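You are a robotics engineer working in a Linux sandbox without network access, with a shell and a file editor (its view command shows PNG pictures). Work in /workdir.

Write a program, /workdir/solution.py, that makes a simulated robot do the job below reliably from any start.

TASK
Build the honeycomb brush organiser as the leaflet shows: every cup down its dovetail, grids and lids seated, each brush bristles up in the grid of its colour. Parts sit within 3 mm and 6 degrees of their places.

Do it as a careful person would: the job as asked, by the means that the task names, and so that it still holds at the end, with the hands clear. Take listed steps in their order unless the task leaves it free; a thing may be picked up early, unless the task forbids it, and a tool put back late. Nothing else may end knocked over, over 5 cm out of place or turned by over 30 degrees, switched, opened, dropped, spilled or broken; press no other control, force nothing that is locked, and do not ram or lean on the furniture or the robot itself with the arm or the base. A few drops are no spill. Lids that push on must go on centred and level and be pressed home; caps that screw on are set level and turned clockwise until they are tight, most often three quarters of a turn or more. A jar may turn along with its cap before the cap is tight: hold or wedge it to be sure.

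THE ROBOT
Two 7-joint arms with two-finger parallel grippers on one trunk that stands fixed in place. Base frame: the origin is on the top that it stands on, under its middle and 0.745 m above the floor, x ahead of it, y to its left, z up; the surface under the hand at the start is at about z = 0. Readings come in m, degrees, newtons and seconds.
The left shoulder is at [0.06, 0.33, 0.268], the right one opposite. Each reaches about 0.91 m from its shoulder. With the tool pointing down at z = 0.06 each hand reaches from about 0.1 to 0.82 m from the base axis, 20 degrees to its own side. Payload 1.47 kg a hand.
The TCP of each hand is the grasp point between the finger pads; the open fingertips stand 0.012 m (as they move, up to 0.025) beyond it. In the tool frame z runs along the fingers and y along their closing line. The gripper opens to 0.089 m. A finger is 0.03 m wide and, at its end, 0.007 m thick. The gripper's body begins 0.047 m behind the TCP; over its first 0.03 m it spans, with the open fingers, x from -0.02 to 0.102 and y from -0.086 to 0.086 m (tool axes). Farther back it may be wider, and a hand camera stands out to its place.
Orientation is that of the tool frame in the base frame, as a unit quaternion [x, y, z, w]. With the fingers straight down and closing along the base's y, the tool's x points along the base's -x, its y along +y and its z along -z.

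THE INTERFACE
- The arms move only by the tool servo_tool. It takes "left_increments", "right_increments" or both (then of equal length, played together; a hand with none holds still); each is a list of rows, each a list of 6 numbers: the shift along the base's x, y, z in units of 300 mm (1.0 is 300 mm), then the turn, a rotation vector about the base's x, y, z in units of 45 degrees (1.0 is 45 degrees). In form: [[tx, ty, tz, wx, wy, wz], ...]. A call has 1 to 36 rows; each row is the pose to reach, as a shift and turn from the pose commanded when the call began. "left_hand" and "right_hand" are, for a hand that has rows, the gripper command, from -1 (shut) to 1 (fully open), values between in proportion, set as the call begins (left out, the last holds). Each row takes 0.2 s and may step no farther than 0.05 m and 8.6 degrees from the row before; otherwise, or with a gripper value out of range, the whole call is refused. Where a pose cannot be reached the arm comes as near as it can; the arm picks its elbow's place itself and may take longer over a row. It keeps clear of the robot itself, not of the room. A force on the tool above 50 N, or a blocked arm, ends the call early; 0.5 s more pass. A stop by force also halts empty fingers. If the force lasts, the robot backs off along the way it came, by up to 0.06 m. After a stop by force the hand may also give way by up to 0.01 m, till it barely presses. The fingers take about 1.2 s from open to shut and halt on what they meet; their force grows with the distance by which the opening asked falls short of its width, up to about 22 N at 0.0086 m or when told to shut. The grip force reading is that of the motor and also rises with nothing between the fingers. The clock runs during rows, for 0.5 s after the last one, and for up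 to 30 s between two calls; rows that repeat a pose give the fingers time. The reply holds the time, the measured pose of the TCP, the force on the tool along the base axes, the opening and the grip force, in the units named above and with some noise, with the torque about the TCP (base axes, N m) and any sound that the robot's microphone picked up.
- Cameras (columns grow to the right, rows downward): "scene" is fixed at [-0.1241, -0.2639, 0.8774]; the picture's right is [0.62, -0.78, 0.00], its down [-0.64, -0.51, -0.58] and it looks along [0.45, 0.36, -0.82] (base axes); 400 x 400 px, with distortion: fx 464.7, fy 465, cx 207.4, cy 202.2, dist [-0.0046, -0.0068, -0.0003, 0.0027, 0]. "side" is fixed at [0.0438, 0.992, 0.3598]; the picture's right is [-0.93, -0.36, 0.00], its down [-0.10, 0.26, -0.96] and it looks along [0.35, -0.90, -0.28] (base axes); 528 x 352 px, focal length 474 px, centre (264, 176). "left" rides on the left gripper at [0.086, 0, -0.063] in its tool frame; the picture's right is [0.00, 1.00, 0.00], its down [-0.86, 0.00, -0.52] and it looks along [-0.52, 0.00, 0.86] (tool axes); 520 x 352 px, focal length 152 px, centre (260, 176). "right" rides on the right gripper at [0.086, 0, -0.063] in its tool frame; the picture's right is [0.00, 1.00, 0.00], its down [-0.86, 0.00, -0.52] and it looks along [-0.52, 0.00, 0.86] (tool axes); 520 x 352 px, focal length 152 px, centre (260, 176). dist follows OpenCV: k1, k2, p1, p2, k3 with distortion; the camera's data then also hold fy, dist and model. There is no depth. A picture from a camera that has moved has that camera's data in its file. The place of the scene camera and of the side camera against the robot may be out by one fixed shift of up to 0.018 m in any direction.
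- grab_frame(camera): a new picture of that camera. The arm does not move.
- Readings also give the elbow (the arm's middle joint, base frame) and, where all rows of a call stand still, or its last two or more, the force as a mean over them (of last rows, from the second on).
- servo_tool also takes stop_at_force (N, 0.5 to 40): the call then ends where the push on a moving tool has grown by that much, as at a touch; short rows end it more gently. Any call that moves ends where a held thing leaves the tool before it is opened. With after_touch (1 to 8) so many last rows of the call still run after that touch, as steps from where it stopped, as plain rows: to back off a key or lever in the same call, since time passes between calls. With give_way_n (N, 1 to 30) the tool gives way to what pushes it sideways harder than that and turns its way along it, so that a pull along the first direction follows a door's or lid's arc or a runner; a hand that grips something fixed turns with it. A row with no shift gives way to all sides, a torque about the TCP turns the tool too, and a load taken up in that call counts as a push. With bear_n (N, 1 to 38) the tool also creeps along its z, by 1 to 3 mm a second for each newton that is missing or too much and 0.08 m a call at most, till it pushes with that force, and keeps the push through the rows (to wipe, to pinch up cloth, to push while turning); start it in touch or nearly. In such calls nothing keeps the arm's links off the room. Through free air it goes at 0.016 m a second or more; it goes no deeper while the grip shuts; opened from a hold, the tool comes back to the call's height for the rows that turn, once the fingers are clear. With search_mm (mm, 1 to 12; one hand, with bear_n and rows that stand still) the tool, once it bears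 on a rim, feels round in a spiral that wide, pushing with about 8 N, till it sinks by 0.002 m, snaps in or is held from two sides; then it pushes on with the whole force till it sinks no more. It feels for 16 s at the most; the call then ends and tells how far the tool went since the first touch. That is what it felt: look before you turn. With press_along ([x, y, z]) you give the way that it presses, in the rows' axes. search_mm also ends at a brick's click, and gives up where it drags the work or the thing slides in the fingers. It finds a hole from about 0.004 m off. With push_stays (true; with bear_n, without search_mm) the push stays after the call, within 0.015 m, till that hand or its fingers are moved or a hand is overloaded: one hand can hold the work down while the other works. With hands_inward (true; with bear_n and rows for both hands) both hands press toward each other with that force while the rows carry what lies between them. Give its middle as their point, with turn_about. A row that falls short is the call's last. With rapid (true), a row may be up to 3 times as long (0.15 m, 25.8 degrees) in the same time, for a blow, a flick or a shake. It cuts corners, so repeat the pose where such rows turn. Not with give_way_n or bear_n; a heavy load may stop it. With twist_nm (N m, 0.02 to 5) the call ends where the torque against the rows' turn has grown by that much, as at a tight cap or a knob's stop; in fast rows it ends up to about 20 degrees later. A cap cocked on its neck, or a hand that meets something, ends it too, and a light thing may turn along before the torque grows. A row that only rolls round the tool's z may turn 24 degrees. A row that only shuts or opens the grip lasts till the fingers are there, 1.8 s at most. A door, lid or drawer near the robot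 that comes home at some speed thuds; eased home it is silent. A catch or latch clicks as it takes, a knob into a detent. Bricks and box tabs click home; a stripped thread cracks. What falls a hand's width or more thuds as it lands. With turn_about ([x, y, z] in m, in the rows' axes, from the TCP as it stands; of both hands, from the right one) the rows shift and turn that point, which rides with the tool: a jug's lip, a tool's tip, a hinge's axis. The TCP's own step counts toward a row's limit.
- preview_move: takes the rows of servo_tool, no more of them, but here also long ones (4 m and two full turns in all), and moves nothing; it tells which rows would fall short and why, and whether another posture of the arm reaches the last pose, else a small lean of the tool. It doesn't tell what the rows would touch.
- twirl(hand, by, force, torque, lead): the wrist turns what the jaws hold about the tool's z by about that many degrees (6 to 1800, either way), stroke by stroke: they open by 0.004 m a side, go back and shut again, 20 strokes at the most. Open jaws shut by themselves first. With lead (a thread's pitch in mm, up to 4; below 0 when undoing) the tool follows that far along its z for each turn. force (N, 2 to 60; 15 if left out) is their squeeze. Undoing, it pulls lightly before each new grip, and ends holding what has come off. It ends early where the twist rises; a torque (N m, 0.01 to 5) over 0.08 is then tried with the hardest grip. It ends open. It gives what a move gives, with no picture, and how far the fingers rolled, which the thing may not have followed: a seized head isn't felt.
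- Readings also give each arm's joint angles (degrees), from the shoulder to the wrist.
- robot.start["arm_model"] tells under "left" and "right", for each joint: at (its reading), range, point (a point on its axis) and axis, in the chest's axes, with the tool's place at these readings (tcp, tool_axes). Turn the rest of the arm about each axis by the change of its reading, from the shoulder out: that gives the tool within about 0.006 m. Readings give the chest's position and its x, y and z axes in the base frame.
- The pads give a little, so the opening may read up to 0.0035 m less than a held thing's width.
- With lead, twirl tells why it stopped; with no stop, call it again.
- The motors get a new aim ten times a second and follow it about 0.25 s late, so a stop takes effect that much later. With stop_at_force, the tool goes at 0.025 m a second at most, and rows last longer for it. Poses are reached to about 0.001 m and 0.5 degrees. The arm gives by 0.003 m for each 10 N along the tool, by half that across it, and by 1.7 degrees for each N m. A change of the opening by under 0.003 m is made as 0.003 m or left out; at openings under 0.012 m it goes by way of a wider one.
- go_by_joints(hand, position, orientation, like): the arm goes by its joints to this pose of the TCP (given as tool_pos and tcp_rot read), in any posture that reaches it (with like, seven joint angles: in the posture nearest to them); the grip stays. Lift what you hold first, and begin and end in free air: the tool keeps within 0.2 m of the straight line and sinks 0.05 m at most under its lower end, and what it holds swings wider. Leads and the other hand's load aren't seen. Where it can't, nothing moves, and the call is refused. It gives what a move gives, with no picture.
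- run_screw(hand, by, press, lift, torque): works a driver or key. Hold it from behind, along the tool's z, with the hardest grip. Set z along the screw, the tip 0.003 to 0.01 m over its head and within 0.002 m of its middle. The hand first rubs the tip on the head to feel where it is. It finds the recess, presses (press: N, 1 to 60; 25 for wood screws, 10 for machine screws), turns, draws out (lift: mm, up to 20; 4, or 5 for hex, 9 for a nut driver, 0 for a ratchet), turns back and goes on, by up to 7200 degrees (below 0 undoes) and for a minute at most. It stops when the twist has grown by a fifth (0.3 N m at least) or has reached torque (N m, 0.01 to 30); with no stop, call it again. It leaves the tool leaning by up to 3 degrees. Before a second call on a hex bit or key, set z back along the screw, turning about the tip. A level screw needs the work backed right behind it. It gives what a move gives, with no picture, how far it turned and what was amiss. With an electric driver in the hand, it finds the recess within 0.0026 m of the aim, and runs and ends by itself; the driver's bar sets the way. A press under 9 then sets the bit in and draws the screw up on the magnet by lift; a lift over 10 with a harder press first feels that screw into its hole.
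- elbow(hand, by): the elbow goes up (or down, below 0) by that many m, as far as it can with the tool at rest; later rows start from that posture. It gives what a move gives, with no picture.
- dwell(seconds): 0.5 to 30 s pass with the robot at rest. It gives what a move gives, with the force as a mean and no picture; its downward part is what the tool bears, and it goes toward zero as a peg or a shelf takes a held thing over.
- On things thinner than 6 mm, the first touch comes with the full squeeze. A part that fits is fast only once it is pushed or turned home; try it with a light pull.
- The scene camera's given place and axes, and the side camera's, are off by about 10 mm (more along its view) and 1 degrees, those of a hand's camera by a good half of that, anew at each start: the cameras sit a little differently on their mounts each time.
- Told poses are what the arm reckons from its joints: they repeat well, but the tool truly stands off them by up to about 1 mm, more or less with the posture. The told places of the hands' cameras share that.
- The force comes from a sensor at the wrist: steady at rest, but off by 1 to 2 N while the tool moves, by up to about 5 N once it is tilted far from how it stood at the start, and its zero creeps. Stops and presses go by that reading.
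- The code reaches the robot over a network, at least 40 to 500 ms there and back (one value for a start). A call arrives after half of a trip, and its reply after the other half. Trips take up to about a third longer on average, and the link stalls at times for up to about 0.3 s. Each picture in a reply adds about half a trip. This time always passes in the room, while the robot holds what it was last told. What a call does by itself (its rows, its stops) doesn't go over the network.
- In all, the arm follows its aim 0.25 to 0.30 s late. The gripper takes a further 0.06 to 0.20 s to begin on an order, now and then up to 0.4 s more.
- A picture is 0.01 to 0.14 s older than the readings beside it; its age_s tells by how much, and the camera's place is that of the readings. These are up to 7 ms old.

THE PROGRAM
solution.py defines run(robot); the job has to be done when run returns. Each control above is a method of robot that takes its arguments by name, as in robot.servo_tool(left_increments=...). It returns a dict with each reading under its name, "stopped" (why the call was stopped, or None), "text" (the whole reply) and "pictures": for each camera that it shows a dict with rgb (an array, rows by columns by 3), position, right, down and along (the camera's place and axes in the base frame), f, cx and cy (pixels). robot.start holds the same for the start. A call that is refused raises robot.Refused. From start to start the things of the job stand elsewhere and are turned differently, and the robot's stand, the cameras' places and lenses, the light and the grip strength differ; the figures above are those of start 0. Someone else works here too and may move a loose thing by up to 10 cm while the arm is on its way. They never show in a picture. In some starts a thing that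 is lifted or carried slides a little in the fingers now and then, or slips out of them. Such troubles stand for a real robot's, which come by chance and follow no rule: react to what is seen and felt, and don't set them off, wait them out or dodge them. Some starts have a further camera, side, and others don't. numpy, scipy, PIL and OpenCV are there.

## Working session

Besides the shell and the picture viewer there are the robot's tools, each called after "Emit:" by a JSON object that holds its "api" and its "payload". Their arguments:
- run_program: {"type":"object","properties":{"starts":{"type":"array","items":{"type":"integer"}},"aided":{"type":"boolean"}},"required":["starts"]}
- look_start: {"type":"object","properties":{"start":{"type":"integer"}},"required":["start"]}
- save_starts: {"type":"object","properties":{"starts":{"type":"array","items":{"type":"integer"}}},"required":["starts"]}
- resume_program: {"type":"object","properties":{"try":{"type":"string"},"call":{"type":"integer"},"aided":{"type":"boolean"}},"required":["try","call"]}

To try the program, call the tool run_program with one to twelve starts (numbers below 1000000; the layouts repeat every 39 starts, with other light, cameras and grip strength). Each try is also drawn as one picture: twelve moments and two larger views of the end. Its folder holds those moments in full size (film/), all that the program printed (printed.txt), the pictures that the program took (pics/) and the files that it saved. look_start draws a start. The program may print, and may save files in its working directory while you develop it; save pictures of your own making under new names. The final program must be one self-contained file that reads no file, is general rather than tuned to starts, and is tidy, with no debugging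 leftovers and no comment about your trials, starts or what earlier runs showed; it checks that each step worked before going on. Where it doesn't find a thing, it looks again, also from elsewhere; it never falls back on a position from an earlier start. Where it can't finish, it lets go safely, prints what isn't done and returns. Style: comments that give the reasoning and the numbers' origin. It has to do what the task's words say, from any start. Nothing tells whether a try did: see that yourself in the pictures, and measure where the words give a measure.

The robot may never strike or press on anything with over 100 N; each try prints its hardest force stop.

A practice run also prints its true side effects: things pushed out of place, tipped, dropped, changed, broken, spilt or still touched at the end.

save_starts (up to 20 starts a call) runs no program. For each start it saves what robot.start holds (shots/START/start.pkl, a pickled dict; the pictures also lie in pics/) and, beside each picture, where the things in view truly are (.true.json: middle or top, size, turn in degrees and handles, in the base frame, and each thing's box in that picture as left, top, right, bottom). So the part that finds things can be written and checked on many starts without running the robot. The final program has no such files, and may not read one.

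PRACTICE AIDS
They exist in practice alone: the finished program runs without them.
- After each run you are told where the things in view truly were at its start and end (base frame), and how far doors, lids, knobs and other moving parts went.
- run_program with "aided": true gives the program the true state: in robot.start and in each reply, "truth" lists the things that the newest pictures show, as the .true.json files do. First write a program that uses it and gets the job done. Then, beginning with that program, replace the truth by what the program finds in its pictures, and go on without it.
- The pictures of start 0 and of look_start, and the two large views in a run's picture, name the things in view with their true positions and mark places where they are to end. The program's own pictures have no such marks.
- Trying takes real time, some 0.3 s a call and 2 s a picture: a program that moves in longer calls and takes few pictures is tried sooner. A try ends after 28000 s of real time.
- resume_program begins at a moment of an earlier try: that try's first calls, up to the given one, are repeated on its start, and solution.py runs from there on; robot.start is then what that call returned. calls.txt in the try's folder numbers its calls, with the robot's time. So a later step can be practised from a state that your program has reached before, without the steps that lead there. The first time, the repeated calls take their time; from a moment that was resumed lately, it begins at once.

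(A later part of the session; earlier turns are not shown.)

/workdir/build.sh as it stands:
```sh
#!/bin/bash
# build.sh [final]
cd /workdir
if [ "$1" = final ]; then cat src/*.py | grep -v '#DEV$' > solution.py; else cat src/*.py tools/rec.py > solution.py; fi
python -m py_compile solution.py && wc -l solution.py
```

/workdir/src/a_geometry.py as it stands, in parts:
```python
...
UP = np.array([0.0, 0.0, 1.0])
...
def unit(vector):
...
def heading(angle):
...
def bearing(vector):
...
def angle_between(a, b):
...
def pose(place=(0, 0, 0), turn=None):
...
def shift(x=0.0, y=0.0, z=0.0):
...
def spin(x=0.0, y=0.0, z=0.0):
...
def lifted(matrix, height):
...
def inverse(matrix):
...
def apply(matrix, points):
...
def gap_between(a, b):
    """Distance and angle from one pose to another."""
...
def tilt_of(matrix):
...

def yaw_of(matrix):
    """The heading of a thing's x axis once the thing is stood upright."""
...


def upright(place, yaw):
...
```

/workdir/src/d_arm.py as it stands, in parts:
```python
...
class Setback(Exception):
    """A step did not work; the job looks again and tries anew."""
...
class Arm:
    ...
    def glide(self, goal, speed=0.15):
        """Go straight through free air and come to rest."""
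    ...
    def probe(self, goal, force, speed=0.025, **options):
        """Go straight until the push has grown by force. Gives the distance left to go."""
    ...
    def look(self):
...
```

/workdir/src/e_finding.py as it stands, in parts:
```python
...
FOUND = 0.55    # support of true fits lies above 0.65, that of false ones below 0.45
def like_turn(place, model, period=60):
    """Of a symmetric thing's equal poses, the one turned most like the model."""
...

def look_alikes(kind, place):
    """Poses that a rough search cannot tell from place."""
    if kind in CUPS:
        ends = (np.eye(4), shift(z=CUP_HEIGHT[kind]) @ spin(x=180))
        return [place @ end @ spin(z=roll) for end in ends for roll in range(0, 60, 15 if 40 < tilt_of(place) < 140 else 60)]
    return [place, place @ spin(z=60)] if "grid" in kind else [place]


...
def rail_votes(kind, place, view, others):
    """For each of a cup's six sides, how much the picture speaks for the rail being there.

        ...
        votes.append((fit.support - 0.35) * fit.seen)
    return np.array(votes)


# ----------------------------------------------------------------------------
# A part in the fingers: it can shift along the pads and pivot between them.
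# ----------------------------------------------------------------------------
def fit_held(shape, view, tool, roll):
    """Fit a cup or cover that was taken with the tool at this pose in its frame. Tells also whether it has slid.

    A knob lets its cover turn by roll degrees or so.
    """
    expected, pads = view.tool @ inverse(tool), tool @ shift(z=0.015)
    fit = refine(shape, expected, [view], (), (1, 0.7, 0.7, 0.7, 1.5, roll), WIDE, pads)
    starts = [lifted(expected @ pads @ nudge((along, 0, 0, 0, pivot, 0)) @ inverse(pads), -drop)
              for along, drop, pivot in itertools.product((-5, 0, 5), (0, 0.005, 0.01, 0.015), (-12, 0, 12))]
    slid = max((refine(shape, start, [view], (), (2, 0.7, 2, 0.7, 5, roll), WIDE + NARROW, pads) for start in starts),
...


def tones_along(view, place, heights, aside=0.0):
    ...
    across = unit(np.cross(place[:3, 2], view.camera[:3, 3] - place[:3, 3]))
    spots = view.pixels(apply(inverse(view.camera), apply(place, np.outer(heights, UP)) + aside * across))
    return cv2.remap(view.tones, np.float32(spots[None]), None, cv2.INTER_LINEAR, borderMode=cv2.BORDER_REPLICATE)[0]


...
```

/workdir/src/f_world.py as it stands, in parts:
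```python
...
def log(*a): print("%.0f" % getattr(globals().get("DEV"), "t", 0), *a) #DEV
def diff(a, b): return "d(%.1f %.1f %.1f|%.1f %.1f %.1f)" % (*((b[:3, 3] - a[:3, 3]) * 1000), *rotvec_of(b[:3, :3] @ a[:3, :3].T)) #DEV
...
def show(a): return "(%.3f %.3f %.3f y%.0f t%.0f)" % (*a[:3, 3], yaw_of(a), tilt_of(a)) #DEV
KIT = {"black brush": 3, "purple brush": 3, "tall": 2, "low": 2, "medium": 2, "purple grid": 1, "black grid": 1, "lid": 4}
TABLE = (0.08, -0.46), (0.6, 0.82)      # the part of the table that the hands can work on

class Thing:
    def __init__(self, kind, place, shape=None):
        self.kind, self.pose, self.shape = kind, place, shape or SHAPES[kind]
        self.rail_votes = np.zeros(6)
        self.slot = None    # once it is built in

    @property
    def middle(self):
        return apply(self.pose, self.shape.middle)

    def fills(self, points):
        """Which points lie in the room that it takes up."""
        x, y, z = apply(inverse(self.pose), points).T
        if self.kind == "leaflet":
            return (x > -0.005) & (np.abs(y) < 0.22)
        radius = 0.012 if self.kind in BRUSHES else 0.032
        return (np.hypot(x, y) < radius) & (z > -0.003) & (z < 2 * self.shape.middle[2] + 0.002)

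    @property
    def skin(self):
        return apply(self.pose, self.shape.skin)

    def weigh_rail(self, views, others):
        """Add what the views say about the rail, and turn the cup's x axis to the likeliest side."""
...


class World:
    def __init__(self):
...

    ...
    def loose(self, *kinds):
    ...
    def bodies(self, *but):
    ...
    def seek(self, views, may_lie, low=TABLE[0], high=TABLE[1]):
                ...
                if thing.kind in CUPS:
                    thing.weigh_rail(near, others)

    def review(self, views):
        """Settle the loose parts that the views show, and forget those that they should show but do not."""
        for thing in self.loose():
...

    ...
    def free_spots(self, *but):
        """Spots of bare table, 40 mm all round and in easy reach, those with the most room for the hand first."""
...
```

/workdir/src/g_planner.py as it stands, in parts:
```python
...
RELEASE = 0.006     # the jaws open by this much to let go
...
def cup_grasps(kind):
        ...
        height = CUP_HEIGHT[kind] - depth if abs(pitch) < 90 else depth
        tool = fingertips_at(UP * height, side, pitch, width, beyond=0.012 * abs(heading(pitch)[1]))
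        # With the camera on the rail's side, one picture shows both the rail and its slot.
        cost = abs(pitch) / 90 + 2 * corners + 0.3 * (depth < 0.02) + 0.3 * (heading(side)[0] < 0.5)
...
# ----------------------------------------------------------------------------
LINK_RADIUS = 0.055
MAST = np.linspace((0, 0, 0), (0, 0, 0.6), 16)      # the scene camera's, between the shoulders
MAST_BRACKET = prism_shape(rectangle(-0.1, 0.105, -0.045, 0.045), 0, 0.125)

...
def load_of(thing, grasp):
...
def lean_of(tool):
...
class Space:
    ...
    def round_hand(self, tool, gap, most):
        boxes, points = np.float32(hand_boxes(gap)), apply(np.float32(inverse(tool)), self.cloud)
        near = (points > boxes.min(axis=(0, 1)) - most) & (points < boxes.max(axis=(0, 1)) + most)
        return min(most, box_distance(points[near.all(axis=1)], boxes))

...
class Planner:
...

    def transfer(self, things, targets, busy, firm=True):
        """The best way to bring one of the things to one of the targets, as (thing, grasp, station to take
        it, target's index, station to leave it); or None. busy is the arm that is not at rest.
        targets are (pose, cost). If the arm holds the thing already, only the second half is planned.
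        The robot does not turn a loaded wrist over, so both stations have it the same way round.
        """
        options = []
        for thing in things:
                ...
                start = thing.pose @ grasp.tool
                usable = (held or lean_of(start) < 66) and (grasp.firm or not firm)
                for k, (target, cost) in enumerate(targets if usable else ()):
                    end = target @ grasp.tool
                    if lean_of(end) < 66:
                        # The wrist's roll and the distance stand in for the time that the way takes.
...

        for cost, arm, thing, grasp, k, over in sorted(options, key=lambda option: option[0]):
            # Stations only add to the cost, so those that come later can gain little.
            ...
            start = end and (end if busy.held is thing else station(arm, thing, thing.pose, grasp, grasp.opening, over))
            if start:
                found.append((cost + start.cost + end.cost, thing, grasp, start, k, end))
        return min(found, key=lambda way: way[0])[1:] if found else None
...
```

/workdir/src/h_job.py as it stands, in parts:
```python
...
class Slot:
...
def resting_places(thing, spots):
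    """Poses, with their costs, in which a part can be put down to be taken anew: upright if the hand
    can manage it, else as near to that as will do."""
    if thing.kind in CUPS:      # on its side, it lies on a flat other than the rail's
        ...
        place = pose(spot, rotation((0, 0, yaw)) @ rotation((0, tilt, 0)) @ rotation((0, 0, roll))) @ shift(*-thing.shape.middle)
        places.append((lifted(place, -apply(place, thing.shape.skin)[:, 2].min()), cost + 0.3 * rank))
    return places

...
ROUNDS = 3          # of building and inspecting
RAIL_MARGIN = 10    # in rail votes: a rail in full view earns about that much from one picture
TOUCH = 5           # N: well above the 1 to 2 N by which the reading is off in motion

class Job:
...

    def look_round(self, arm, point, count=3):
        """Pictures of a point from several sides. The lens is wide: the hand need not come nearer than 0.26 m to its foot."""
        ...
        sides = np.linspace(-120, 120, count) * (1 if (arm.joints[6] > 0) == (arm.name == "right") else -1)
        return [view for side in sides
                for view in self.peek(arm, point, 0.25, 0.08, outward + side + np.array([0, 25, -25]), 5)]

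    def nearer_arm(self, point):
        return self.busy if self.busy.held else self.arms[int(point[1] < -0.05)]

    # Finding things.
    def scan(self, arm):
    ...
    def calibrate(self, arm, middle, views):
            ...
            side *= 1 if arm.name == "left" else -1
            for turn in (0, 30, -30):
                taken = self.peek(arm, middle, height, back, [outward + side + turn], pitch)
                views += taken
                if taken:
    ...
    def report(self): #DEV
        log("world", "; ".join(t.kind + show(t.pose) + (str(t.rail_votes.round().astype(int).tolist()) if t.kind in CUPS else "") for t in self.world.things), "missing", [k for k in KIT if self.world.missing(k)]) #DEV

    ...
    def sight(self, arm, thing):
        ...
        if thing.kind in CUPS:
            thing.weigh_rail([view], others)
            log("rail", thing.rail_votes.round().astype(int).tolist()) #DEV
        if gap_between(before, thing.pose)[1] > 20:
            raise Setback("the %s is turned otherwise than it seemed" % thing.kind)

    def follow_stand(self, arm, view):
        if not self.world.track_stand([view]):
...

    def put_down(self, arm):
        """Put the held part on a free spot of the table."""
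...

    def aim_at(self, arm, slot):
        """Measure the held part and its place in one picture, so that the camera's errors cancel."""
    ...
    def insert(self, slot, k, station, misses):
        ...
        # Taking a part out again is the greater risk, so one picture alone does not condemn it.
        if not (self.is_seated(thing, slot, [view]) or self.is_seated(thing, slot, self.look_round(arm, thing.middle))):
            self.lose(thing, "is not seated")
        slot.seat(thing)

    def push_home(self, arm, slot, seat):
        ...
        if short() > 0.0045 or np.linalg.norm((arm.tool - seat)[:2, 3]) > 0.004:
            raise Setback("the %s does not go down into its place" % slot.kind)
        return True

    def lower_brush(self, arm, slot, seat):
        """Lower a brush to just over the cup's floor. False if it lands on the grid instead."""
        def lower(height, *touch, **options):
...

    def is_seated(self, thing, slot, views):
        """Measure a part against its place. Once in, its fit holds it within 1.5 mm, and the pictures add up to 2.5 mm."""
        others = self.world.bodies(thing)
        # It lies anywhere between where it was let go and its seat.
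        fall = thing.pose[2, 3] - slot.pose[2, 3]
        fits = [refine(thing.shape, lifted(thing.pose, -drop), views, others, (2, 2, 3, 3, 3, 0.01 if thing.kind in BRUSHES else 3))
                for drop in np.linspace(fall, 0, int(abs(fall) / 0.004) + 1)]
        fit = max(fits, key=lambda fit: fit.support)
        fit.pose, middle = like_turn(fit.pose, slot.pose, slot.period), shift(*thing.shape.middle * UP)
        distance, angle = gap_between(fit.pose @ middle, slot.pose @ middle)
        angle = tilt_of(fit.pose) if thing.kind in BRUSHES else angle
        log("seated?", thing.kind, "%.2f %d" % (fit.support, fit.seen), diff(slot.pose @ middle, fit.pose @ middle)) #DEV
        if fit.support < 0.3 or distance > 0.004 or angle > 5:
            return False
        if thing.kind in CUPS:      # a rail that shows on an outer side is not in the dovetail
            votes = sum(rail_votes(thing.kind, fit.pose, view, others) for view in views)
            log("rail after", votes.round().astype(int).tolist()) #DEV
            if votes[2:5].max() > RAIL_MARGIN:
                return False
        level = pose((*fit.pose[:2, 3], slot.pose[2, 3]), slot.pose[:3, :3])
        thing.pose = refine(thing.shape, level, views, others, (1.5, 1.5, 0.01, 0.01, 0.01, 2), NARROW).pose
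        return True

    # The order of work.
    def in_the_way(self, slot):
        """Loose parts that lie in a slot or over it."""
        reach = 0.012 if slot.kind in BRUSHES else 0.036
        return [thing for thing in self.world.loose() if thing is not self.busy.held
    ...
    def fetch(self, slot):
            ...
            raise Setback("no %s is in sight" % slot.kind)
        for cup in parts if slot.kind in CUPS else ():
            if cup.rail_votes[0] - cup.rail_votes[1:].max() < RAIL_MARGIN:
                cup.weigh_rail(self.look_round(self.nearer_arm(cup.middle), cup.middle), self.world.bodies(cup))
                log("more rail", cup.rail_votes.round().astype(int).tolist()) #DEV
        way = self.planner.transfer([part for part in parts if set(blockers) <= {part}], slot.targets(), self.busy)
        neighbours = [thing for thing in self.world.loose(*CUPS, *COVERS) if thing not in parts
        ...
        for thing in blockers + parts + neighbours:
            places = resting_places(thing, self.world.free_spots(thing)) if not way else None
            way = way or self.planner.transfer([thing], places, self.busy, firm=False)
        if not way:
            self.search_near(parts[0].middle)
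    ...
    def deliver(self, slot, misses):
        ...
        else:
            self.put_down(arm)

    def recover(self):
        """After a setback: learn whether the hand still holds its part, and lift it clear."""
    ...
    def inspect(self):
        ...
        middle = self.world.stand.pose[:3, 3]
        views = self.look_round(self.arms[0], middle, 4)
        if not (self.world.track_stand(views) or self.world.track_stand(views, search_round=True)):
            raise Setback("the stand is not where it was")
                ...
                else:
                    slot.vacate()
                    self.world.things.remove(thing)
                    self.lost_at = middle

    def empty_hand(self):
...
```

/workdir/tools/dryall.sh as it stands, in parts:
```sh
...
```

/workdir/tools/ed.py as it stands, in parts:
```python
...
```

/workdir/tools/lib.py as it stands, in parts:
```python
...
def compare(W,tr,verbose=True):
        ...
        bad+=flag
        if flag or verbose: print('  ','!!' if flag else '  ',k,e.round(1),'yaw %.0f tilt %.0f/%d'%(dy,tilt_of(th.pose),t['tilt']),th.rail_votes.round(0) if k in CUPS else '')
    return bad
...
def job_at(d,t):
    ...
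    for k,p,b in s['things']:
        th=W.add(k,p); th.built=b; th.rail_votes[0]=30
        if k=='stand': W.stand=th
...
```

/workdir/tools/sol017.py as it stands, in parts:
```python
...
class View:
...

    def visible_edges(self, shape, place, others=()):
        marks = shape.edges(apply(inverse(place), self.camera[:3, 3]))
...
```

```bash
cd /workdir && cat > /tmp/t1.py <<'EOF'
from lib import *
J=job_at('runs/020_start11',340); W=J.world; P=J.planner
for t in W.things: print(t.kind,show(t.pose),bool(t.slot))
th=W.loose('tall')[0]; sp=P.space(th)
print(show(th.pose), th.pose[:3,2], th.pose[:3,0])
for g in GRASPS['tall']:
    st=th.pose@g.tool
    if lean_of(st)<66:
        print('g',show(g.tool@spin(x=180)),'firm',g.firm,'lean %.0f'%lean_of(st),'end lean %.0f'%lean_of(g.tool),why(P,J.arms[0],th,th.pose,g,g.opening,sp,False))
EOF
./py /tmp/t1.py; sed -n '/^253 /,/^340 /p' runs/020_start11/printed.txt | cut -c1-200 | head -50
```

```text
stand (0.323 0.225 -0.000 y-78 t0) True
leaflet (0.503 0.224 0.000 y8 t29) False
black brush (0.365 -0.016 0.007 y2 t1) False
black brush (0.366 -0.105 0.009 y-1 t0) False
black brush (0.409 -0.061 0.009 y0 t0) False
purple brush (0.408 -0.106 0.009 y10 t1) False
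purple brush (0.409 -0.016 0.008 y-0 t0) False
purple brush (0.366 -0.061 0.009 y-1 t0) False
tall (0.361 0.259 0.012 y-137 t0) True
low (0.307 0.627 0.007 y11 t1) False
low (0.217 0.630 0.007 y-98 t2) False
medium (0.371 0.538 0.008 y5 t0) False
medium (0.429 0.624 0.006 y156 t11) False
black grid (0.386 0.051 0.008 y30 t0) False
lid (0.250 -0.104 0.008 y30 t1) False
lid (0.312 -0.084 0.009 y30 t1) False
lid (0.250 0.055 0.007 y90 t1) False
lid (0.250 -0.024 0.008 y30 t1) False
purple grid (0.318 0.026 0.009 y30 t1) False
tall (0.424 0.411 0.026 y106 t91) False
rack (0.387 -0.061 0.000 y0 t0) False
(0.424 0.411 0.026 y106 t91) [-0.704 -0.71  -0.017] [-0.624  0.606  0.493]
g (0.009 0.000 0.075 y-0 t60) firm False lean 65 end lean 60 low
g (0.009 -0.000 0.017 y0 t120) firm False lean 64 end lean 120 low
g (-0.005 -0.008 0.075 y60 t60) firm False lean 65 end lean 60 low
g (-0.005 -0.008 0.017 y60 t120) firm False lean 63 end lean 120 low
g (-0.000 -0.008 0.084 y90 t30) firm True lean 65 end lean 30 low
g (-0.000 -0.008 0.095 y90 t30) firm True lean 65 end lean 30 low
g (-0.000 -0.010 0.080 y90 t45) firm True lean 53 end lean 45 low
g (-0.000 -0.010 0.076 y90 t60) firm True lean 42 end lean 60 low
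g (0.004 -0.007 0.083 y120 t30) firm False lean 61 end lean 30 low
g (0.004 -0.007 0.094 y120 t30) firm False lean 61 end lean 30 low
g (0.004 -0.008 0.079 y120 t45) firm False lean 46 end lean 45 low
g (0.005 -0.008 0.075 y120 t60) firm False lean 31 end lean 60 room 0.0 j0:25/25/25/25 j25:25/lim/25/25 j-25:25/25/25/25 j55:25/lim/lim/25 j-55:25/25/25/25
g (0.005 -0.008 0.017 y120 t120) firm False lean 29 end lean 120 room 7.0 j0:23/25/25/25 j25:23/25/25/25 j-25:23/25/25/25 j55:23/25/25/25
g (0.004 -0.008 0.013 y120 t135) firm False lean 44 end lean 135 room 0.0 j0:-0/16/25/25 j25:-0/16/25/25 j55:-0/16/25/25
g (0.007 -0.004 0.084 y150 t30) firm True lean 65 end lean 30 low
g (0.007 -0.004 0.095 y150 t30) firm True lean 65 end lean 30 low
g (0.009 -0.005 0.080 y150 t45) firm True lean 53 end lean 45 low
g (0.009 -0.005 0.076 y150 t60) firm True lean 42 end lean 60 low
g (0.009 -0.005 0.016 y150 t120) firm True lean 41 end lean 120 low
g (0.009 -0.005 0.012 y150 t135) firm True lean 52 end lean 135 low
g (0.009 -0.000 0.075 y180 t60) firm False lean 65 end lean 60 low
g (0.009 -0.000 0.017 y180 t120) firm False lean 64 end lean 120 low
g (-0.005 -0.008 0.075 y-120 t60) firm False lean 65 end lean 60 low
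g (-0.005 -0.008 0.017 y-120 t120) firm False lean 63 end lean 120 low
g (0.000 -0.008 0.084 y-90 t30) firm True lean 65 end lean 30 low
g (0.000 -0.008 0.095 y-90 t30) firm True lean 65 end lean 30 low
g (-0.000 -0.010 0.080 y-90 t45) firm True lean 53 end lean 45 low
g (-0.000 -0.010 0.076 y-90 t60) firm True lean 42 end lean 60 low
g (0.004 -0.007 0.083 y-60 t30) firm False lean 61 end lean 30 room 0.0 
g (0.004 -0.007 0.094 y-60 t30) firm False lean 61 end lean 30 room 0.0 
g (0.004 -0.008 0.079 y-60 t45) firm False lean 46 end lean 45 room 0.0 j0:20/25/25/25 j25:20/25/25/lim j-25:20/25/25/25 j55:20/lim/lim/lim j-55:20/25/25/25
g (0.005 -0.008 0.075 y-60 t60) firm False lean 31 end lean 60 room 0.0 j0:25/25/25/25 j25:25/lim/25/25 j-25:25/25/25/25 j55:25/lim/lim/25 j-55:25/25/25/25
g (0.005 -0.008 0.017 y-60 t120) firm False lean 29 end lean 120 room 7.0 j0:23/25/25/25 j25:23/25/25/25 j-25:23/25/25/25 j55:23/25/25/25 j-55:23/25/25/25
g (0.004 -0.008 0.013 y-60 t135) firm False lean 44 end lean 135 low
g (0.007 -0.004 0.084 y-30 t30) firm True lean 65 end lean 30 low
g (0.007 -0.004 0.095 y-30 t30) firm True lean 65 end lean 30 low
g (0.009 -0.005 0.080 y-30 t45) firm True lean 53 end lean 45 low
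g (0.009 -0.005 0.076 y-30 t60) firm True lean 42 end lean 60 low
g (0.009 -0.005 0.016 y-30 t120) firm True lean 41 end lean 120 low
g (0.009 -0.005 0.012 y-30 t135) firm True lean 52 end lean 135 low
253 world stand(0.323 0.225 -0.000 y-78 t0); leaflet(0.503 0.224 0.000 y8 t29); black brush(0.365 -0.016 0.007 y2 t1); black brush(0.366 -0.105 0.009 y-1 t0); black brush(0.409 -0.061 0.009 y0 t0); pu
253 travel left (0.394 0.383 0.180 y119 t175) [-12, -24, 0, 149, 6, 53, -76] 1
255 travel left (0.394 0.382 0.180 y-171 t175) [-9, -26, 0, 152, 0, 50, 0] 1
257 travel left (0.394 0.382 0.180 y-51 t175) [-6, -20, 0, 145, -5, 58, 125] 1
260 more rail [16, -4, -5, -3, -5, -7]
260 PICK tall (0.392 0.380 0.092 y172 t179) left grasp (0.005 -0.008 0.017 y-60 t120) cost 3.3 0.0 0.0  to (0.424 0.411 0.026 y105 t90)
260 travel left (0.360 0.433 0.152 y122 t120) [-54, -5, 0, 149, 55, 78, -147] 2
269 sight tall 0.71 38 like 1.00 d(-1.0 0.2 -0.0|-0.3 -0.1 -0.4)
269 rail [19, -4, -5, -3, -8, -10]
271 sight tall 0.73 47 like 1.00 d(-0.5 0.2 -0.4|-0.3 -0.2 0.0)
271 rail [21, -4, -6, -3, -12, -13]
275 down d(-0.3 -0.2 0.3|-0.2 -0.2 0.1) [ 1.7 -0.9  1.4]
277 grip 0.0608 [ 1.8 -1.   1.6]
279 put down tall (0.424 0.411 0.026 y105 t90)
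279 travel left (0.413 0.399 0.165 y-135 t150) [-19, 5, 0, 121, 13, 81, 21] 1
283   free 0.73 > 0.72 17 d(0.2 0.5 -0.3|0.2 -1.5 -0.0)
283 held tall d(0.4 0.6 0.3|0.4 -0.9 -0.1) TRUE(0.1 1.3 -0.7 t89/89.2)
292 sight tall 0.75 50 like 1.00 d(0.7 0.1 -0.4|0.1 -1.0 0.0)
292 rail [30, -3, -6, -3, -14, -18]
292 travel left (0.390 0.380 0.180 y-51 t175) [-6, -21, 0, 146, -5, 58, 125] 1
325 travel left (0.390 0.380 0.180 y-81 t175) [-6, -23, 0, 148, -6, 56, 96] 1
327 travel left (0.390 0.380 0.180 y-161 t175) [-8, -27, 0, 152, -1, 50, 11] 1
329 travel left (0.390 0.380 0.180 y119 t175) [-11, -25, 0, 150, 6, 54, -76] 1
332 world stand(0.323 0.225 -0.000 y-78 t0); leaflet(0.503 0.224 0.000 y8 t29); black brush(0.365 -0.016 0.007 y2 t1); black brush(0.366 -0.105 0.009 y-1 t0); black brush(0.409 -0.061 0.009 y0 t0); pu
Setback: no grasp fits a tall.
332 travel left (0.390 0.380 0.180 y119 t175) [-11, -25, 0, 150, 6, 54, -76] 1
362 travel left (0.390 0.380 0.180 y149 t175) [-10, -26, 0, 151, 4, 51, -44] 1
363 travel left (0.390 0.380 0.180 y-131 t175) [-7, -26, 0, 151, -4, 51, 44] 1
366 travel left (0.390 0.380 0.180 y-51 t175) [-6, -21, 0, 146, -5, 58, 125] 1
368 world stand(0.323 0.225 -0.000 y-78 t0); leaflet(0.503 0.224 0.000 y8 t29); black brush(0.365 -0.016 0.007 y2 t1); black brush(0.366 -0.105 0.009 y-1 t0); black brush(0.409 -0.061 0.009 y0 t0); pu
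Setback: no grasp fits a tall.
368 travel left (0.390 0.380 0.180 y-51 t175) [-6, -21, 0, 146, -5, 58, 125] 1
398 travel left (0.390 0.380 0.180 y-81 t175) [-6, -23, 0, 148, -6, 56, 96] 1
400 travel left (0.390 0.380 0.180 y-161 t175) [-8, -27, 0, 152, -1, 50, 11] 1
403 travel left (0.390 0.380 0.180 y119 t175) [-11, -25, 0, 150, 6, 54, -76] 1
405 world stand(0.323 0.225 -0.000 y-78 t0); leaflet(0.503 0.224 0.000 y8 t29); black brush(0.365 -0.016 0.007 y2 t1); black brush(0.366 -0.105 0.009 y-1 t0); black brush(0.409 -0.061 0.009 y0 t0); pu
Setback: no grasp fits a tall.
405 travel left (0.390 0.380 0.180 y119 t175) [-11, -25, 0, 150, 6, 54, -76] 1
436 travel left (0.390 0.380 0.180 y149 t175) [-10, -26, 0, 151, 4, 51, -44] 1
438 travel left (0.390 0.380 0.180 y-131 t175) [-7, -26, 0, 151, -4, 51, 44] 1
441 travel left (0.390 0.380 0.180 y-51 t175) [-6, -21, 0, 146, -5, 58, 125] 1
443 world stand(0.323 0.225 -0.000 y-78 t0); leaflet(0.503 0.224 0.000 y8 t29); black brush(0.365 -0.016 0.007 y2 t1); black brush(0.366 -0.105 0.009 y-1 t0); black brush(0.409 -0.061 0.009 y0 t0); pu
Setback: no grasp fits a tall.
443 travel left (0.390 0.380 0.180 y-51 t175) [-6, -21, 0, 146, -5, 58, 125] 1
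474 travel left (0.390 0.380 0.180 y-81 t175) [-6, -23, 0, 148, -6, 56, 96] 1
476 travel left (0.390 0.380 0.180 y-161 t175) [-8, -27, 0, 152, -1, 50, 11] 1
479 travel left (0.390 0.380 0.180 y119 t175) [-11, -25, 0, 150, 6, 54, -76] 1
481 world stand(0.323 0.225 -0.000 y-78 t0); leaflet(0.503 0.224 0.000 y8 t29); black brush(0.365 -0.016 0.007 y2 t1); black brush(0.366 -0.105 0.009 y-1 t0); black brush(0.409 -0.061 0.009 y0 t0); pu
Setback: no grasp fits a tall.
481 travel left (0.390 0.380 0.180 y119 t175) [-11, -25, 0, 150, 6, 54, -76] 1
```

```bash
cd /workdir && cat > /tmp/t2.py <<'EOF'
from lib import *
def ratio(kind,E,v,others):
    h=CUP_HEIGHT[kind]; c=apply(E,UP*h); r=v.camera[:3,3]-c; cos=unit(r)@E[:3,2]
    pts=apply(E,[(*p,h+.0005) for p in np.vstack([polygon(.012,6),polygon(.02425,6)])])
    ok=v.shows(pts,others)
    if cos<.1 or ok[:6].sum()<4 or ok[6:].sum()<4: return None
    s=v.pixels(apply(inverse(v.camera),pts)); t=cv2.remap(v.tones,np.float32(s[None]),None,cv2.INTER_LINEAR)[0].mean(1)
    return np.linalg.norm(r),cos,(np.median(t[:6][ok[:6]])/np.median(t[6:][ok[6:]]))**2
R={}
for d in sorted(glob.glob('runs/020_start*')+glob.glob('runs/019_start*')+glob.glob('runs/017_start*')):
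    try:
        C,A,V,stand=resurvey(d)
    except Exception as e: print(d,e); continue
    import re
    t0=[float(l.split()[0]) for l in open(d+'/printed.txt') if ' PICK ' in l]
    if not t0: continue
    J=job_at(d,t0[0]+12)
    for th in J.world.loose(*CUPS):
        if tilt_of(th.pose)<20:
            for v in V:
                if v.t<t0[0]:
                    r=ratio(th.kind,th.pose,v,J.world.bodies(th))
                    if r and r[0]<.33: R.setdefault(th.kind,[]).append(r)
for k,r in R.items():
    r=np.array(r)
    for lo,hi in ((.1,.5),(.5,.7),(.7,.85),(.85,.95),(.95,1.01)):
        m=(r[:,1]>lo)&(r[:,1]<=hi)
        if m.any(): print(k,lo,hi,m.sum(),np.percentile(r[m,2],[0,10,50,90,100]).round(2))
EOF
./py /tmp/t2.py
```

```text
Traceback (most recent call last):
  File "/tmp/t2.py", line 17, in <module>
    J=job_at(d,t0[0]+12)
  File "/workdir/tools/lib.py", line 95, in job_at
    name,s=last; W=J.world; J.busy=arm=[a for a in J.arms if a.name==name][0]
    ^^^^^^
TypeError: cannot unpack non-iterable NoneType object
```

```bash
cd /workdir && sed -i "s/+glob.glob('runs\/017_start\*')//" /tmp/t2.py && ./py /tmp/t2.py
```

```text
runs/019_start0 cannot access local variable 'stand' where it is not associated with a value
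runs/019_start11 cannot access local variable 'stand' where it is not associated with a value
runs/019_start12 cannot access local variable 'stand' where it is not associated with a value
runs/019_start2 cannot access local variable 'stand' where it is not associated with a value
runs/019_start4 cannot access local variable 'stand' where it is not associated with a value
runs/019_start5 cannot access local variable 'stand' where it is not associated with a value
runs/019_start7 cannot access local variable 'stand' where it is not associated with a value
runs/019_start9 cannot access local variable 'stand' where it is not associated with a value
tall 0.1 0.5 7 [0.38 0.39 0.42 0.5  0.51]
tall 0.5 0.7 29 [0.25 0.3  0.36 0.45 0.48]
tall 0.7 0.85 18 [0.2  0.23 0.3  0.4  0.46]
tall 0.85 0.95 19 [0.21 0.24 0.31 0.38 0.41]
tall 0.95 1.01 8 [0.28 0.31 0.38 0.48 0.49]
low 0.5 0.7 4 [0.42 0.42 0.44 0.46 0.46]
low 0.7 0.85 13 [0.22 0.32 0.41 0.49 0.54]
low 0.85 0.95 21 [0.26 0.29 0.4  0.57 0.68]
low 0.95 1.01 8 [0.42 0.51 0.6  0.71 0.73]
medium 0.5 0.7 9 [0.37 0.41 0.45 0.56 0.69]
medium 0.7 0.85 25 [0.26 0.28 0.38 0.45 0.47]
medium 0.85 0.95 24 [0.26 0.32 0.42 0.53 0.55]
medium 0.95 1.01 10 [0.32 0.38 0.51 0.59 0.81]
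```

```bash
cd /workdir && cp -r src src_bak_020 && ./py - <<'EOF'
from ed import *
# 1. the room between the jaws
sub(P,'''        boxes, points = np.float32(hand_boxes(gap)), apply(np.float32(inverse(tool)), self.cloud)
''','''        boxes, points = np.float32(hand_boxes(gap)), apply(np.float32(inverse(tool)), self.cloud)
        boxes[0, 0, 1] = boxes[1, 0, 1]     # nothing else is to come between the jaws either
''')
# 2. fingers away from the hub
sub(P,'''        tool = fingertips_at(UP * height, side, pitch, width, beyond=0.012 * abs(heading(pitch)[1]))
''','''        # A finger is as wide as a flat, so on the flats beside the rail it has to keep 4 mm back from the hub.
        back = heading(side) * 0.004 * np.sign(heading(side)[0].round(1)) * (not corners)
        tool = fingertips_at(UP * height - back, side, pitch, width, beyond=0.012 * abs(heading(pitch)[1]))
''')
# 3. look-ahead
sub(P,'''    def transfer(self, things, targets, busy, firm=True):
''','''    def holds(self, thing, targets=None):
        """The ways (arm, grasp, wrist turned over) to leave a part at one of the targets, or else upright."""
        space = self.space(thing)
        return [(arm, grasp, over) for arm, grasp, over in itertools.product(self.arms, GRASPS[thing.kind], (False, True))
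                if lean_of(grasp.tool) < STEEPEST and (not targets or grasp.firm and any(
                    self.station(arm, thing, place, grasp, grasp.width + RELEASE, space, over) for place, _ in targets))]

    def transfer(self, things, targets, busy, firm=True, next_holds=None):
''')
sub(P,'''        The robot does not turn a loaded wrist over, so both stations have it the same way round.
''','''        The robot does not turn a loaded wrist over, so both stations have it the same way round.
        With next_holds, only targets count at which the thing can be taken again in one of these.
''')
sub(P,"(held or lean_of(start) < 66)","(held or lean_of(start) < STEEPEST)")
sub(P,"if lean_of(end) < 66:","if lean_of(end) < STEEPEST:")
sub(P,'''        for cost, arm, thing, grasp, k, over in sorted(options''','''        def leads_on(thing, place):
            return any(lean_of(place @ grasp.tool) < STEEPEST and station(arm, thing, place, grasp, grasp.opening, over)
                       for arm, grasp, over in next_holds)

        for cost, arm, thing, grasp, k, over in sorted(options''')
sub(P,'''            if start:
''','''            if start and (not next_holds or leads_on(thing, targets[k][0])):
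''')
sub(P,'''LINK_RADIUS = 0.055
''','''LINK_RADIUS = 0.055
STEEPEST = 66       # degrees by which the tool may lean: beyond that the hand's body meets the table
''')
# 4. which end is the mouth
sub(V,'''    def visible_edges(self''','''    def tones_at(self, points):
        spots = self.pixels(apply(inverse(self.camera), points))
        return cv2.remap(self.tones, np.float32(spots[None]), None, cv2.INTER_LINEAR, borderMode=cv2.BORDER_REPLICATE)[0]

    def visible_edges(self''')
sub(F,'''    spots = view.pixels(apply(inverse(view.camera), apply(place, np.outer(heights, UP)) + aside * across))
    return cv2.remap(view.tones, np.float32(spots[None]), None, cv2.INTER_LINEAR, borderMode=cv2.BORDER_REPLICATE)[0]
''','''    return view.tones_at(apply(place, np.outer(heights, UP)) + aside * across)
''')
sub(F,'''def look_alikes(kind, place):''','''def either_end(kind, place):
    """A cup's pose, and that of one that takes up the same room with foot and mouth exchanged."""
    return place, place @ shift(z=CUP_HEIGHT[kind]) @ spin(x=180)


def look_alikes(kind, place):''')
sub(F,'''        ends = (np.eye(4), shift(z=CUP_HEIGHT[kind]) @ spin(x=180))
        return [place @ end @ spin(z=roll) for end in ends for roll in range(0, 60, 15 if 40 < tilt_of(place) < 140 else 60)]
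''','''        return [end @ spin(z=roll) for end in either_end(kind, place) for roll in range(0, 60, 15 if lies(place) else 60)]
''')
sub(G,'''def yaw_of(matrix):''','''def lies(matrix):
    return 40 < tilt_of(matrix) < 140


def yaw_of(matrix):''')
sub(F,'''    return np.array(votes)

''','''    return np.array(votes)


def mouth_vote(kind, place, view, others):
    """The same for the cup's mouth being where its pose says. A mouth has 0.2 to 0.75 of its rim's
    brightness, while a foot is as bright in its middle as at its edge."""
    rings = np.vstack([polygon(MOUTH / 2, 6), polygon((MOUTH + FLAT) / 2, 6)])
    points = apply(place, [(*point, CUP_HEIGHT[kind] + 0.0005) for point in rings])
    shown, tones = view.shows(points, others).reshape(2, 6), view.tones_at(points).mean(axis=1).reshape(2, 6)
    if shown.sum(axis=1).min() < 4 or angle_between(view.camera[:3, 3] - points[0], place[:3, 2]) > 72:
        return 0.0
    middle, rim = (np.median(ring[seen]) ** 2 for ring, seen in zip(tones, shown))
    return np.clip(50 * (0.77 - middle / rim), -12, 12) * np.sqrt(view.nearness(points[0]))

''')
sub(W,'''        self.rail_votes = np.zeros(6)
        self.slot = None    # once it is built in
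''','''        self.votes = np.zeros((2, 6))   # of a cup: for either end as its mouth, and each side as its rail's
        self.rested = []                # the poses in which it has been put down
        self.slot = None                # once it is built in
''')
block(W,'''    def weigh_rail(self''','''class World:''','''    @property
    def in_doubt(self):
        return self.kind in CUPS and self.votes.flat[1:].max() > -SURE

    def weigh(self, views, others):
        """Add what the views say about a cup's mouth and rail, and give it the likeliest of its twelve poses."""
        ends = either_end(self.kind, self.pose)
        for view in views:
            self.votes += [rail_votes(self.kind, end, view, others) + mouth_vote(self.kind, end, view, others) for end in ends]
        end, side = divmod(self.votes.argmax(), 6)
        self.pose = ends[end] @ spin(z=60 * side)
        # No pose is ever ruled out by more than a few good pictures can make up for.
        votes = np.maximum(self.votes - self.votes.max(), -3 * SURE)
        self.votes = np.array([np.roll(votes[end], -side), np.roll(votes[1 - end], side)])


''')
sub(W,"thing.weigh_rail(near, others)","thing.weigh(near, others)")
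sub(W,'''TABLE = (0.08''','''SURE = 10       # votes: a rail or a mouth in full view earns about that much from one picture
TABLE = (0.08''')
sub(W,'''        """Settle the loose parts that the views show, and forget those that they should show but do not."""''','''        """Forget the loose parts that the views should show but do not."""''')
sub(J,'''RAIL_MARGIN = 10    # in rail votes: a rail in full view earns about that much from one picture
''','')
sub(J,"str(t.rail_votes.round().astype(int).tolist())","str(t.votes.round().astype(int).tolist())")
sub(J,'''            thing.weigh_rail([view], others)
            log("rail", thing.rail_votes.round().astype(int).tolist()) #DEV
''','''            thing.weigh([view], others)
            log("rail", thing.votes.round().astype(int).tolist()) #DEV
''')
sub(J,'''    def follow_stand(self''','''    def study(self, cup):
        """Make sure of a cup's rail and mouth: look along one that lies, and from all round if doubt remains."""
        arm, others = self.nearer_arm(cup.middle), self.world.bodies(cup)
        for end in (0, 180) if lies(cup.pose) else ():
            sides = bearing(cup.pose[:3, 2]) % 180 + end + np.array([0, 20, -20, 40, -40])
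            cup.weigh(self.peek(arm, cup.middle, 0.2, 0.19, sides, -15), others)
            log("ends", show(cup.pose), cup.votes.round().astype(int).tolist()) #DEV
        if cup.in_doubt:
            cup.weigh(self.look_round(arm, cup.middle), others)
            log("more rail", cup.votes.round().astype(int).tolist()) #DEV

    def follow_stand(self''')
sub(J,'''        for cup in parts if slot.kind in CUPS else ():
            if cup.rail_votes[0] - cup.rail_votes[1:].max() < RAIL_MARGIN:
                cup.weigh_rail(self.look_round(self.nearer_arm(cup.middle), cup.middle), self.world.bodies(cup))
                log("more rail", cup.rail_votes.round().astype(int).tolist()) #DEV
''','''        for cup in parts if slot.kind in CUPS else ():
            self.study(cup)
''')
sub(J,'''        if thing.kind in CUPS:      # a rail that shows on an outer side is not in the dovetail
''','''        if thing.kind in CUPS:      # it has to be mouth up, and a rail that shows on an outer side is not in the dovetail
''')
sub(J,'''            log("rail after", votes.round().astype(int).tolist()) #DEV
            if votes[2:5].max() > RAIL_MARGIN:
''','''            log("rail after", votes.round().astype(int).tolist(), "mouth %.0f" % sum(mouth_vote(thing.kind, fit.pose, view, others) for view in views)) #DEV
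            if votes[2:5].max() > SURE or sum(mouth_vote(thing.kind, fit.pose, view, others) for view in views) < -SURE / 2:
''')
# 8.
sub(F,"(1, 0.7, 0.7, 0.7, 1.5, roll)","(1.7, 0.7, 0.7, 0.7, 1.5, roll)")
EOF
sed -i 's/th.rail_votes.round(0)/th.votes.round(0)/; s/th.rail_votes\[0\]=30/th.votes-=30; th.votes[0,0]=0/' tools/lib.py; grep -n "rail_votes" src/*.py tools/*.py
```

```text
src/e_finding.py:216:def rail_votes(kind, place, view, others):
src/f_world.py:47:            self.votes += [rail_votes(self.kind, end, view, others) + mouth_vote(self.kind, end, view, others) for end in ends]
src/h_job.py:485:            votes = sum(rail_votes(thing.kind, fit.pose, view, others) for view in views)
tools/sol017.py:1039:def rail_votes(kind, place, view, others):
tools/sol017.py:1066:        self.rail_votes = np.zeros(6)
tools/sol017.py:1087:        self.rail_votes += sum(rail_votes(self.kind, self.pose, view, others) for view in views)
tools/sol017.py:1088:        side = self.rail_votes.argmax()
tools/sol017.py:1089:        self.pose, self.rail_votes = self.pose @ spin(z=60 * side), np.roll(self.rail_votes, -side)
tools/sol017.py:1725:        log("world", "; ".join(t.kind + show(t.pose) + (str(t.rail_votes.round().astype(int).tolist()) if t.kind in CUPS else "") for t in self.world.things), "missing", [k for k in KIT if self.world.missing(k)]) #DEV
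tools/sol017.py:1757:            log("rail", thing.rail_votes.round().astype(int).tolist()) #DEV
```

```bash
cd /workdir && ./py - <<'EOF'
from ed import *
sub(J,'''    can manage it, else as near to that as will do."""''','''    can manage it, else as near to that as will do, and not turned as it was the last times."""''')
sub(J,'''        places.append((lifted(place, -apply(place, thing.shape.skin)[:, 2].min()), cost + 0.3 * rank))
''','''        cost += 0.3 * rank + 2 * sum(gap_between(place, earlier)[1] < 25 for earlier in thing.rested)
        places.append((lifted(place, -apply(place, thing.shape.skin)[:, 2].min()), cost))
''')
block(J,'''    def put_down(self, arm):''','''    def aim_at(self''','''    def way_to_rest(self, thing, slot):
        """The way to a free spot of the table; if it can be had, to one from which the part can be taken on."""
        places = resting_places(thing, self.world.free_spots(thing))
        # Only a cup has to meet its slot in one certain turn.
        bound = slot and thing.kind == slot.kind and thing.kind in CUPS and tilt_of(thing.pose) < 110
        holds = self.planner.holds(thing, slot.targets() if bound else None)
        return (holds and self.planner.transfer([thing], places, self.busy, False, holds)
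                or self.planner.transfer([thing], places, self.busy, False))

    def put_down(self, arm, slot=None):
        thing, way = arm.held, self.way_to_rest(arm.held, slot)
        if not way:
            raise Setback("there is no spot to put the %s down" % thing.kind)
        _, grasp, _, _, station = way
        place = station.tool @ inverse(grasp.tool)
        log("put down", thing.kind, show(place)) #DEV
        self.travel(station, self.planner.above(station.tool, arm.gap, self.planner.space(thing), load_of(thing, grasp)))
        self.sight_held(arm, arm.look())
        arm.glide(lifted(place @ grasp.tool, 0.025), 0.1)
        arm.probe(lifted(place @ grasp.tool, -0.001), 3)
        self.let_go(arm)
        thing.rested.append(place)
        self.sight(arm, thing)

''')
sub(J,'''            places = resting_places(thing, self.world.free_spots(thing)) if not way else None
            way = way or self.planner.transfer([thing], places, self.busy, firm=False)
''','''            way = way or self.way_to_rest(thing, slot)
''')
sub(J,'''        else:
            self.put_down(arm)
''','''        else:
            self.put_down(arm, slot)
''')
# 6.
sub(J,'''        """Lower a brush to just over the cup's floor. False if it lands on the grid instead."""''','''        """Lower a brush onto the cup's floor. False if it lands on the grid instead."""''')
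sub(J,'''            raise Setback("the %s does not go down into its place" % slot.kind)
        return True

    def is_seated''','''            raise Setback("the %s does not go down into its place" % slot.kind)
        lower(-0.002, 2.5, 0.005)       # a brush that drops the last millimetre may come to lean
        return True

    def is_seated''')
EOF
cat > /tmp/t3.py <<'EOF'
from dry import *
# which calibration viewpoints are there, for stands all over the range
st=pickle.load(open('shots/0/start.pkl','rb')); J=Job(Fake(st)); P=J.planner
for a in J.arms: a.joints=P.rests[a].joints; a.tool=P.rests[a].tool
for arm in J.arms:
  for x in (.17,.2,.25,.32,.42):
    row=[]
    for y in (.06,.12,.18,.24,.31):
        middle=np.array([x,y,0]); outward=bearing(middle-arm.shoulder); o=''
        for side,pitch,back,height in ((120, 10, 0.02, 0.29), (40, -25, 0.07, 0.23), (-40, 0, 0.05, 0.275), (-120, -25, 0.09, 0.23)):
            side*=1 if arm.name=='left' else -1; c='-'
            for n,sh in enumerate(((0,0),(.05,0),(.05,-.05),(.1,-.05))):
                if any(P.viewpoint(arm,middle+(*sh,0),height,back,[outward+side+t],pitch) for t in (0,30,-30)): c=str(n); break
            o+=c
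        row.append(o)
    print(arm.name,x,row)
EOF
./py /tmp/t3.py
```

```text
left 0.17 ['0000', '0000', '0000', '0011', '0111']
left 0.2 ['0000', '0000', '0000', '0000', '0011']
left 0.25 ['0000', '0000', '0000', '0000', '0000']
left 0.32 ['0000', '0000', '0000', '0000', '0000']
left 0.42 ['0000', '0000', '0000', '0000', '0000']
right 0.17 ['0001', '2101', '3212', '-323', '-33-']
right 0.2 ['0000', '2000', '3112', '3223', '-333']
right 0.25 ['0000', '1000', '1001', '2111', '3212']
right 0.32 ['0000', '0000', '0000', '1000', '2-01']
right 0.42 ['0000', '0000', '0000', '0-00', '--20']
```

```bash
cd /workdir && ./py - <<'EOF'
from ed import *
sub(J,'''            for turn in (0, 30, -30):
                taken = self.peek(arm, middle, height, back, [outward + side + turn], pitch)
''','''            # Where the robot itself is in the way, the view is turned a little or taken from farther out.
            for aside, turn in itertools.product(((0, 0, 0), (0.05, 0, 0), (0.05, -0.05, 0), (0.1, -0.05, 0)), (0, 30, -30)):
                taken = self.peek(arm, middle + aside, height, back, [outward + side + turn], pitch)
''')
EOF
grep -n "seated?" runs/020_start*/printed.txt | awk '{k=$3; if($4=="brush"||$4=="grid"){k=k" "$4; s=$5; n=$6}else{s=$4; n=$5}; print k, s}' | sort | awk '{k=$1; s=$NF; if(NF==3)k=$1$2; a[k]=a[k]" "s} END{for(k in a) print k, a[k]}'; grep -n -B12 -A6 "purple brush 0.3[0-9]" runs/020_start4/printed.txt runs/020_start5/printed.txt runs/020_start9/printed.txt runs/020_start11/printed.txt runs/020_start0/printed.txt runs/020_start2/printed.txt| grep "seated?\|Setback" | cut -c1-150 | head -30
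```

```text
tall  0.64 0.64 0.66 0.66 0.66 0.67 0.70 0.71 0.71 0.72 0.73 0.73 0.74 0.74 0.76 0.76 0.76 0.76 0.78 0.78 0.84 0.86
low  0.57 0.57 0.57 0.58 0.60 0.61 0.65 0.66 0.67 0.69 0.69 0.70 0.70 0.72 0.73 0.76 0.77 0.77 0.85
lid  0.53 0.62 0.63 0.64 0.64 0.65 0.66 0.66 0.66 0.67 0.68 0.70 0.70 0.70 0.71 0.71 0.71 0.72 0.72 0.73 0.73 0.74 0.74 0.75 0.75 0.75 0.75 0.76 0.76 0.76 0.76 0.76 0.77 0.77 0.78 0.78 0.78 0.79 0.79 0.80 0.80 0.81 0.82 0.85
purplegrid  0.61 0.66 0.66 0.69 0.70 0.71 0.72 0.72 0.72 0.73
medium  0.59 0.64 0.65 0.65 0.69 0.69 0.69 0.70 0.71 0.72 0.73 0.73 0.73 0.74 0.74 0.74 0.75 0.75 0.77 0.77 0.78 0.79 0.79 0.84
blackbrush  0.36 0.43 0.49 0.49 0.50 0.50 0.53 0.53 0.54 0.54 0.57 0.57 0.58 0.59 0.59 0.59 0.59 0.60 0.60 0.60 0.61 0.61 0.61 0.62 0.63 0.63 0.64 0.64 0.65 0.65 0.66 0.66 0.67 0.67 0.67 0.78
purplebrush  0.35 0.36 0.39 0.45 0.46 0.49 0.55 0.56 0.57 0.57 0.58 0.59 0.60 0.62 0.62 0.63 0.64 0.65 0.65 0.65 0.65 0.65 0.67 0.68 0.69 0.71 0.72 0.72 0.73 0.76
blackgrid  0.62 0.62 0.67 0.68 0.69 0.70 0.71 0.71 0.73 0.74 0.74 0.75
runs/020_start5/printed.txt-585-915 seated? black brush 0.54 26 d(0.9 -0.4 0.5|0.5 -0.2 0.3)
runs/020_start5/printed.txt:591:925 seated? purple brush 0.36 56 d(-0.9 2.1 0.6|0.1 1.6 0.0)
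runs/020_start5/printed.txt:592:925 seated? purple brush 0.35 44 d(-1.7 -1.6 -0.3|-0.1 0.2 -0.3)
runs/020_start5/printed.txt:593:925 seated? purple brush 0.39 50 d(-5.5 -3.3 -2.2|0.2 1.0 -0.3)
runs/020_start5/printed.txt-594-925 seated? black brush 0.59 64 d(-0.6 -0.4 2.2|1.7 -3.4 0.0)
runs/020_start5/printed.txt-595-925 seated? black brush 0.57 50 d(1.2 1.4 2.1|0.4 -0.3 -0.0)
runs/020_start5/printed.txt-596-925 seated? black brush 0.50 48 d(1.2 0.1 0.2|1.9 -0.9 -0.0)
runs/020_start5/printed.txt-597-925 seated? purple grid 0.61 204 d(1.4 0.4 0.5|1.0 -1.2 1.4)
runs/020_start5/printed.txt-598-925 seated? black grid 0.68 178 d(0.6 1.9 0.6|1.3 -0.5 0.7)
runs/020_start5/printed.txt-599-925 seated? lid 0.71 144 d(1.1 0.2 -0.6|0.7 0.3 -0.4)
```

```bash
cd /workdir && ./py - <<'EOF'
from ed import *
block(J,'''    def is_seated(self''','''    # The order of work.''','''    def is_seated(self, thing, slot, views):
        """Measure a part against its place. Once in, its fit holds it within 1.5 mm, and the pictures add up to 2.5 mm."""
        others, brush = self.world.bodies(thing), thing.kind in BRUSHES
        # It lies anywhere between where it was let go and its seat.
        fall = thing.pose[2, 3] - slot.pose[2, 3]
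        free = max((refine(thing.shape, lifted(thing.pose, -drop), views, others, (2, 2, 3, 3, 3, 0.01 if brush else 3))
                    for drop in np.linspace(fall, 0, int(abs(fall) / 0.004) + 1)), key=lambda fit: fit.support)
        home = refine(thing.shape, slot.pose, views, others, (1, 1, 0.01, 0.01 + brush, 0.01 + brush, 1.5), WIDE)
        middle = shift(*thing.shape.middle * UP)
        distance, angle = gap_between(like_turn(free.pose, slot.pose, slot.period) @ middle, slot.pose @ middle)
        near = distance < 0.004 and (tilt_of(free.pose) if brush else angle) < 5
        log("seated?", thing.kind, "%.2f %d" % (free.support, free.seen), diff(slot.pose @ middle, like_turn(free.pose, slot.pose, slot.period) @ middle), "home %.2f" % home.support, diff(slot.pose @ middle, home.pose @ middle)) #DEV
        # A fit that strays counts only if it is clearly the better. Thin brushes, which hide each other, bear least.
        seated = max(home.support, free.support) > (0.28 if brush else 0.42) and (near or home.support > free.support - 0.06)
        if seated and thing.kind in CUPS:   # it has to be mouth up, and a rail that shows on an outer side is not in the dovetail
            rail = sum(rail_votes(thing.kind, home.pose, view, others) for view in views)
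            mouth = sum(mouth_vote(thing.kind, home.pose, view, others) for view in views)
            log("rail after", rail.round().astype(int).tolist(), "mouth %.0f" % mouth) #DEV
            seated = rail[2:5].max() < SURE and mouth > -SURE / 2
        if seated and near:
            level = pose((*free.pose[:2, 3], slot.pose[2, 3]), slot.pose[:3, :3])
            home = refine(thing.shape, level, views, others, (1.5, 1.5, 0.01, 0.01, 0.01, 2), NARROW)
        if seated or free.support > FOUND:
            thing.pose = (home if seated else free).pose
        return seated

''')
sub(J,'''        if not (self.is_seated(thing, slot, [view]) or self.is_seated(thing, slot, self.look_round(arm, thing.middle))):
            self.lose(thing, "is not seated")
''','''        if not (self.is_seated(thing, slot, [view]) or self.is_seated(thing, slot, self.look_over(arm, thing.middle))):
            thing.votes[:], self.lost_at = 0, thing.middle
            raise Setback("the %s is not seated" % thing.kind)
''')
sub(J,'''    def look_round(self, arm, point, count=3):''','''    def look_round(self, arm, point, count=3, back=0.08, pitch=5):''')
sub(J,'''        return [view for side in sides
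                for view in self.peek(arm, point, 0.25, 0.08, outward + side + np.array([0, 25, -25]), 5)]
''','''        return [view for side in sides
                for view in self.peek(arm, point, 0.25, back, outward + side + np.array([0, 25, -25]), pitch)]

    def look_over(self, arm, point):
        """The same from above and then aslant, which shows heights and how the brushes lean."""
        return self.look_round(arm, point, 3) + self.look_round(arm, point, 4, 0.17, -15)
''')
sub(J,'''        views = self.look_round(self.arms[0], middle, 4)
''','''        views = self.look_over(self.arms[0], middle)
''')
sub(J,'''                    slot.vacate()
                    self.world.things.remove(thing)
                    self.lost_at = middle
''','''                    slot.vacate()
                    thing.votes[:], self.lost_at = 0, middle
''')
EOF
./build.sh && tools/dryall.sh
```

```text
2361 solution.pybash: tools/dryall.sh: Permission denied
```

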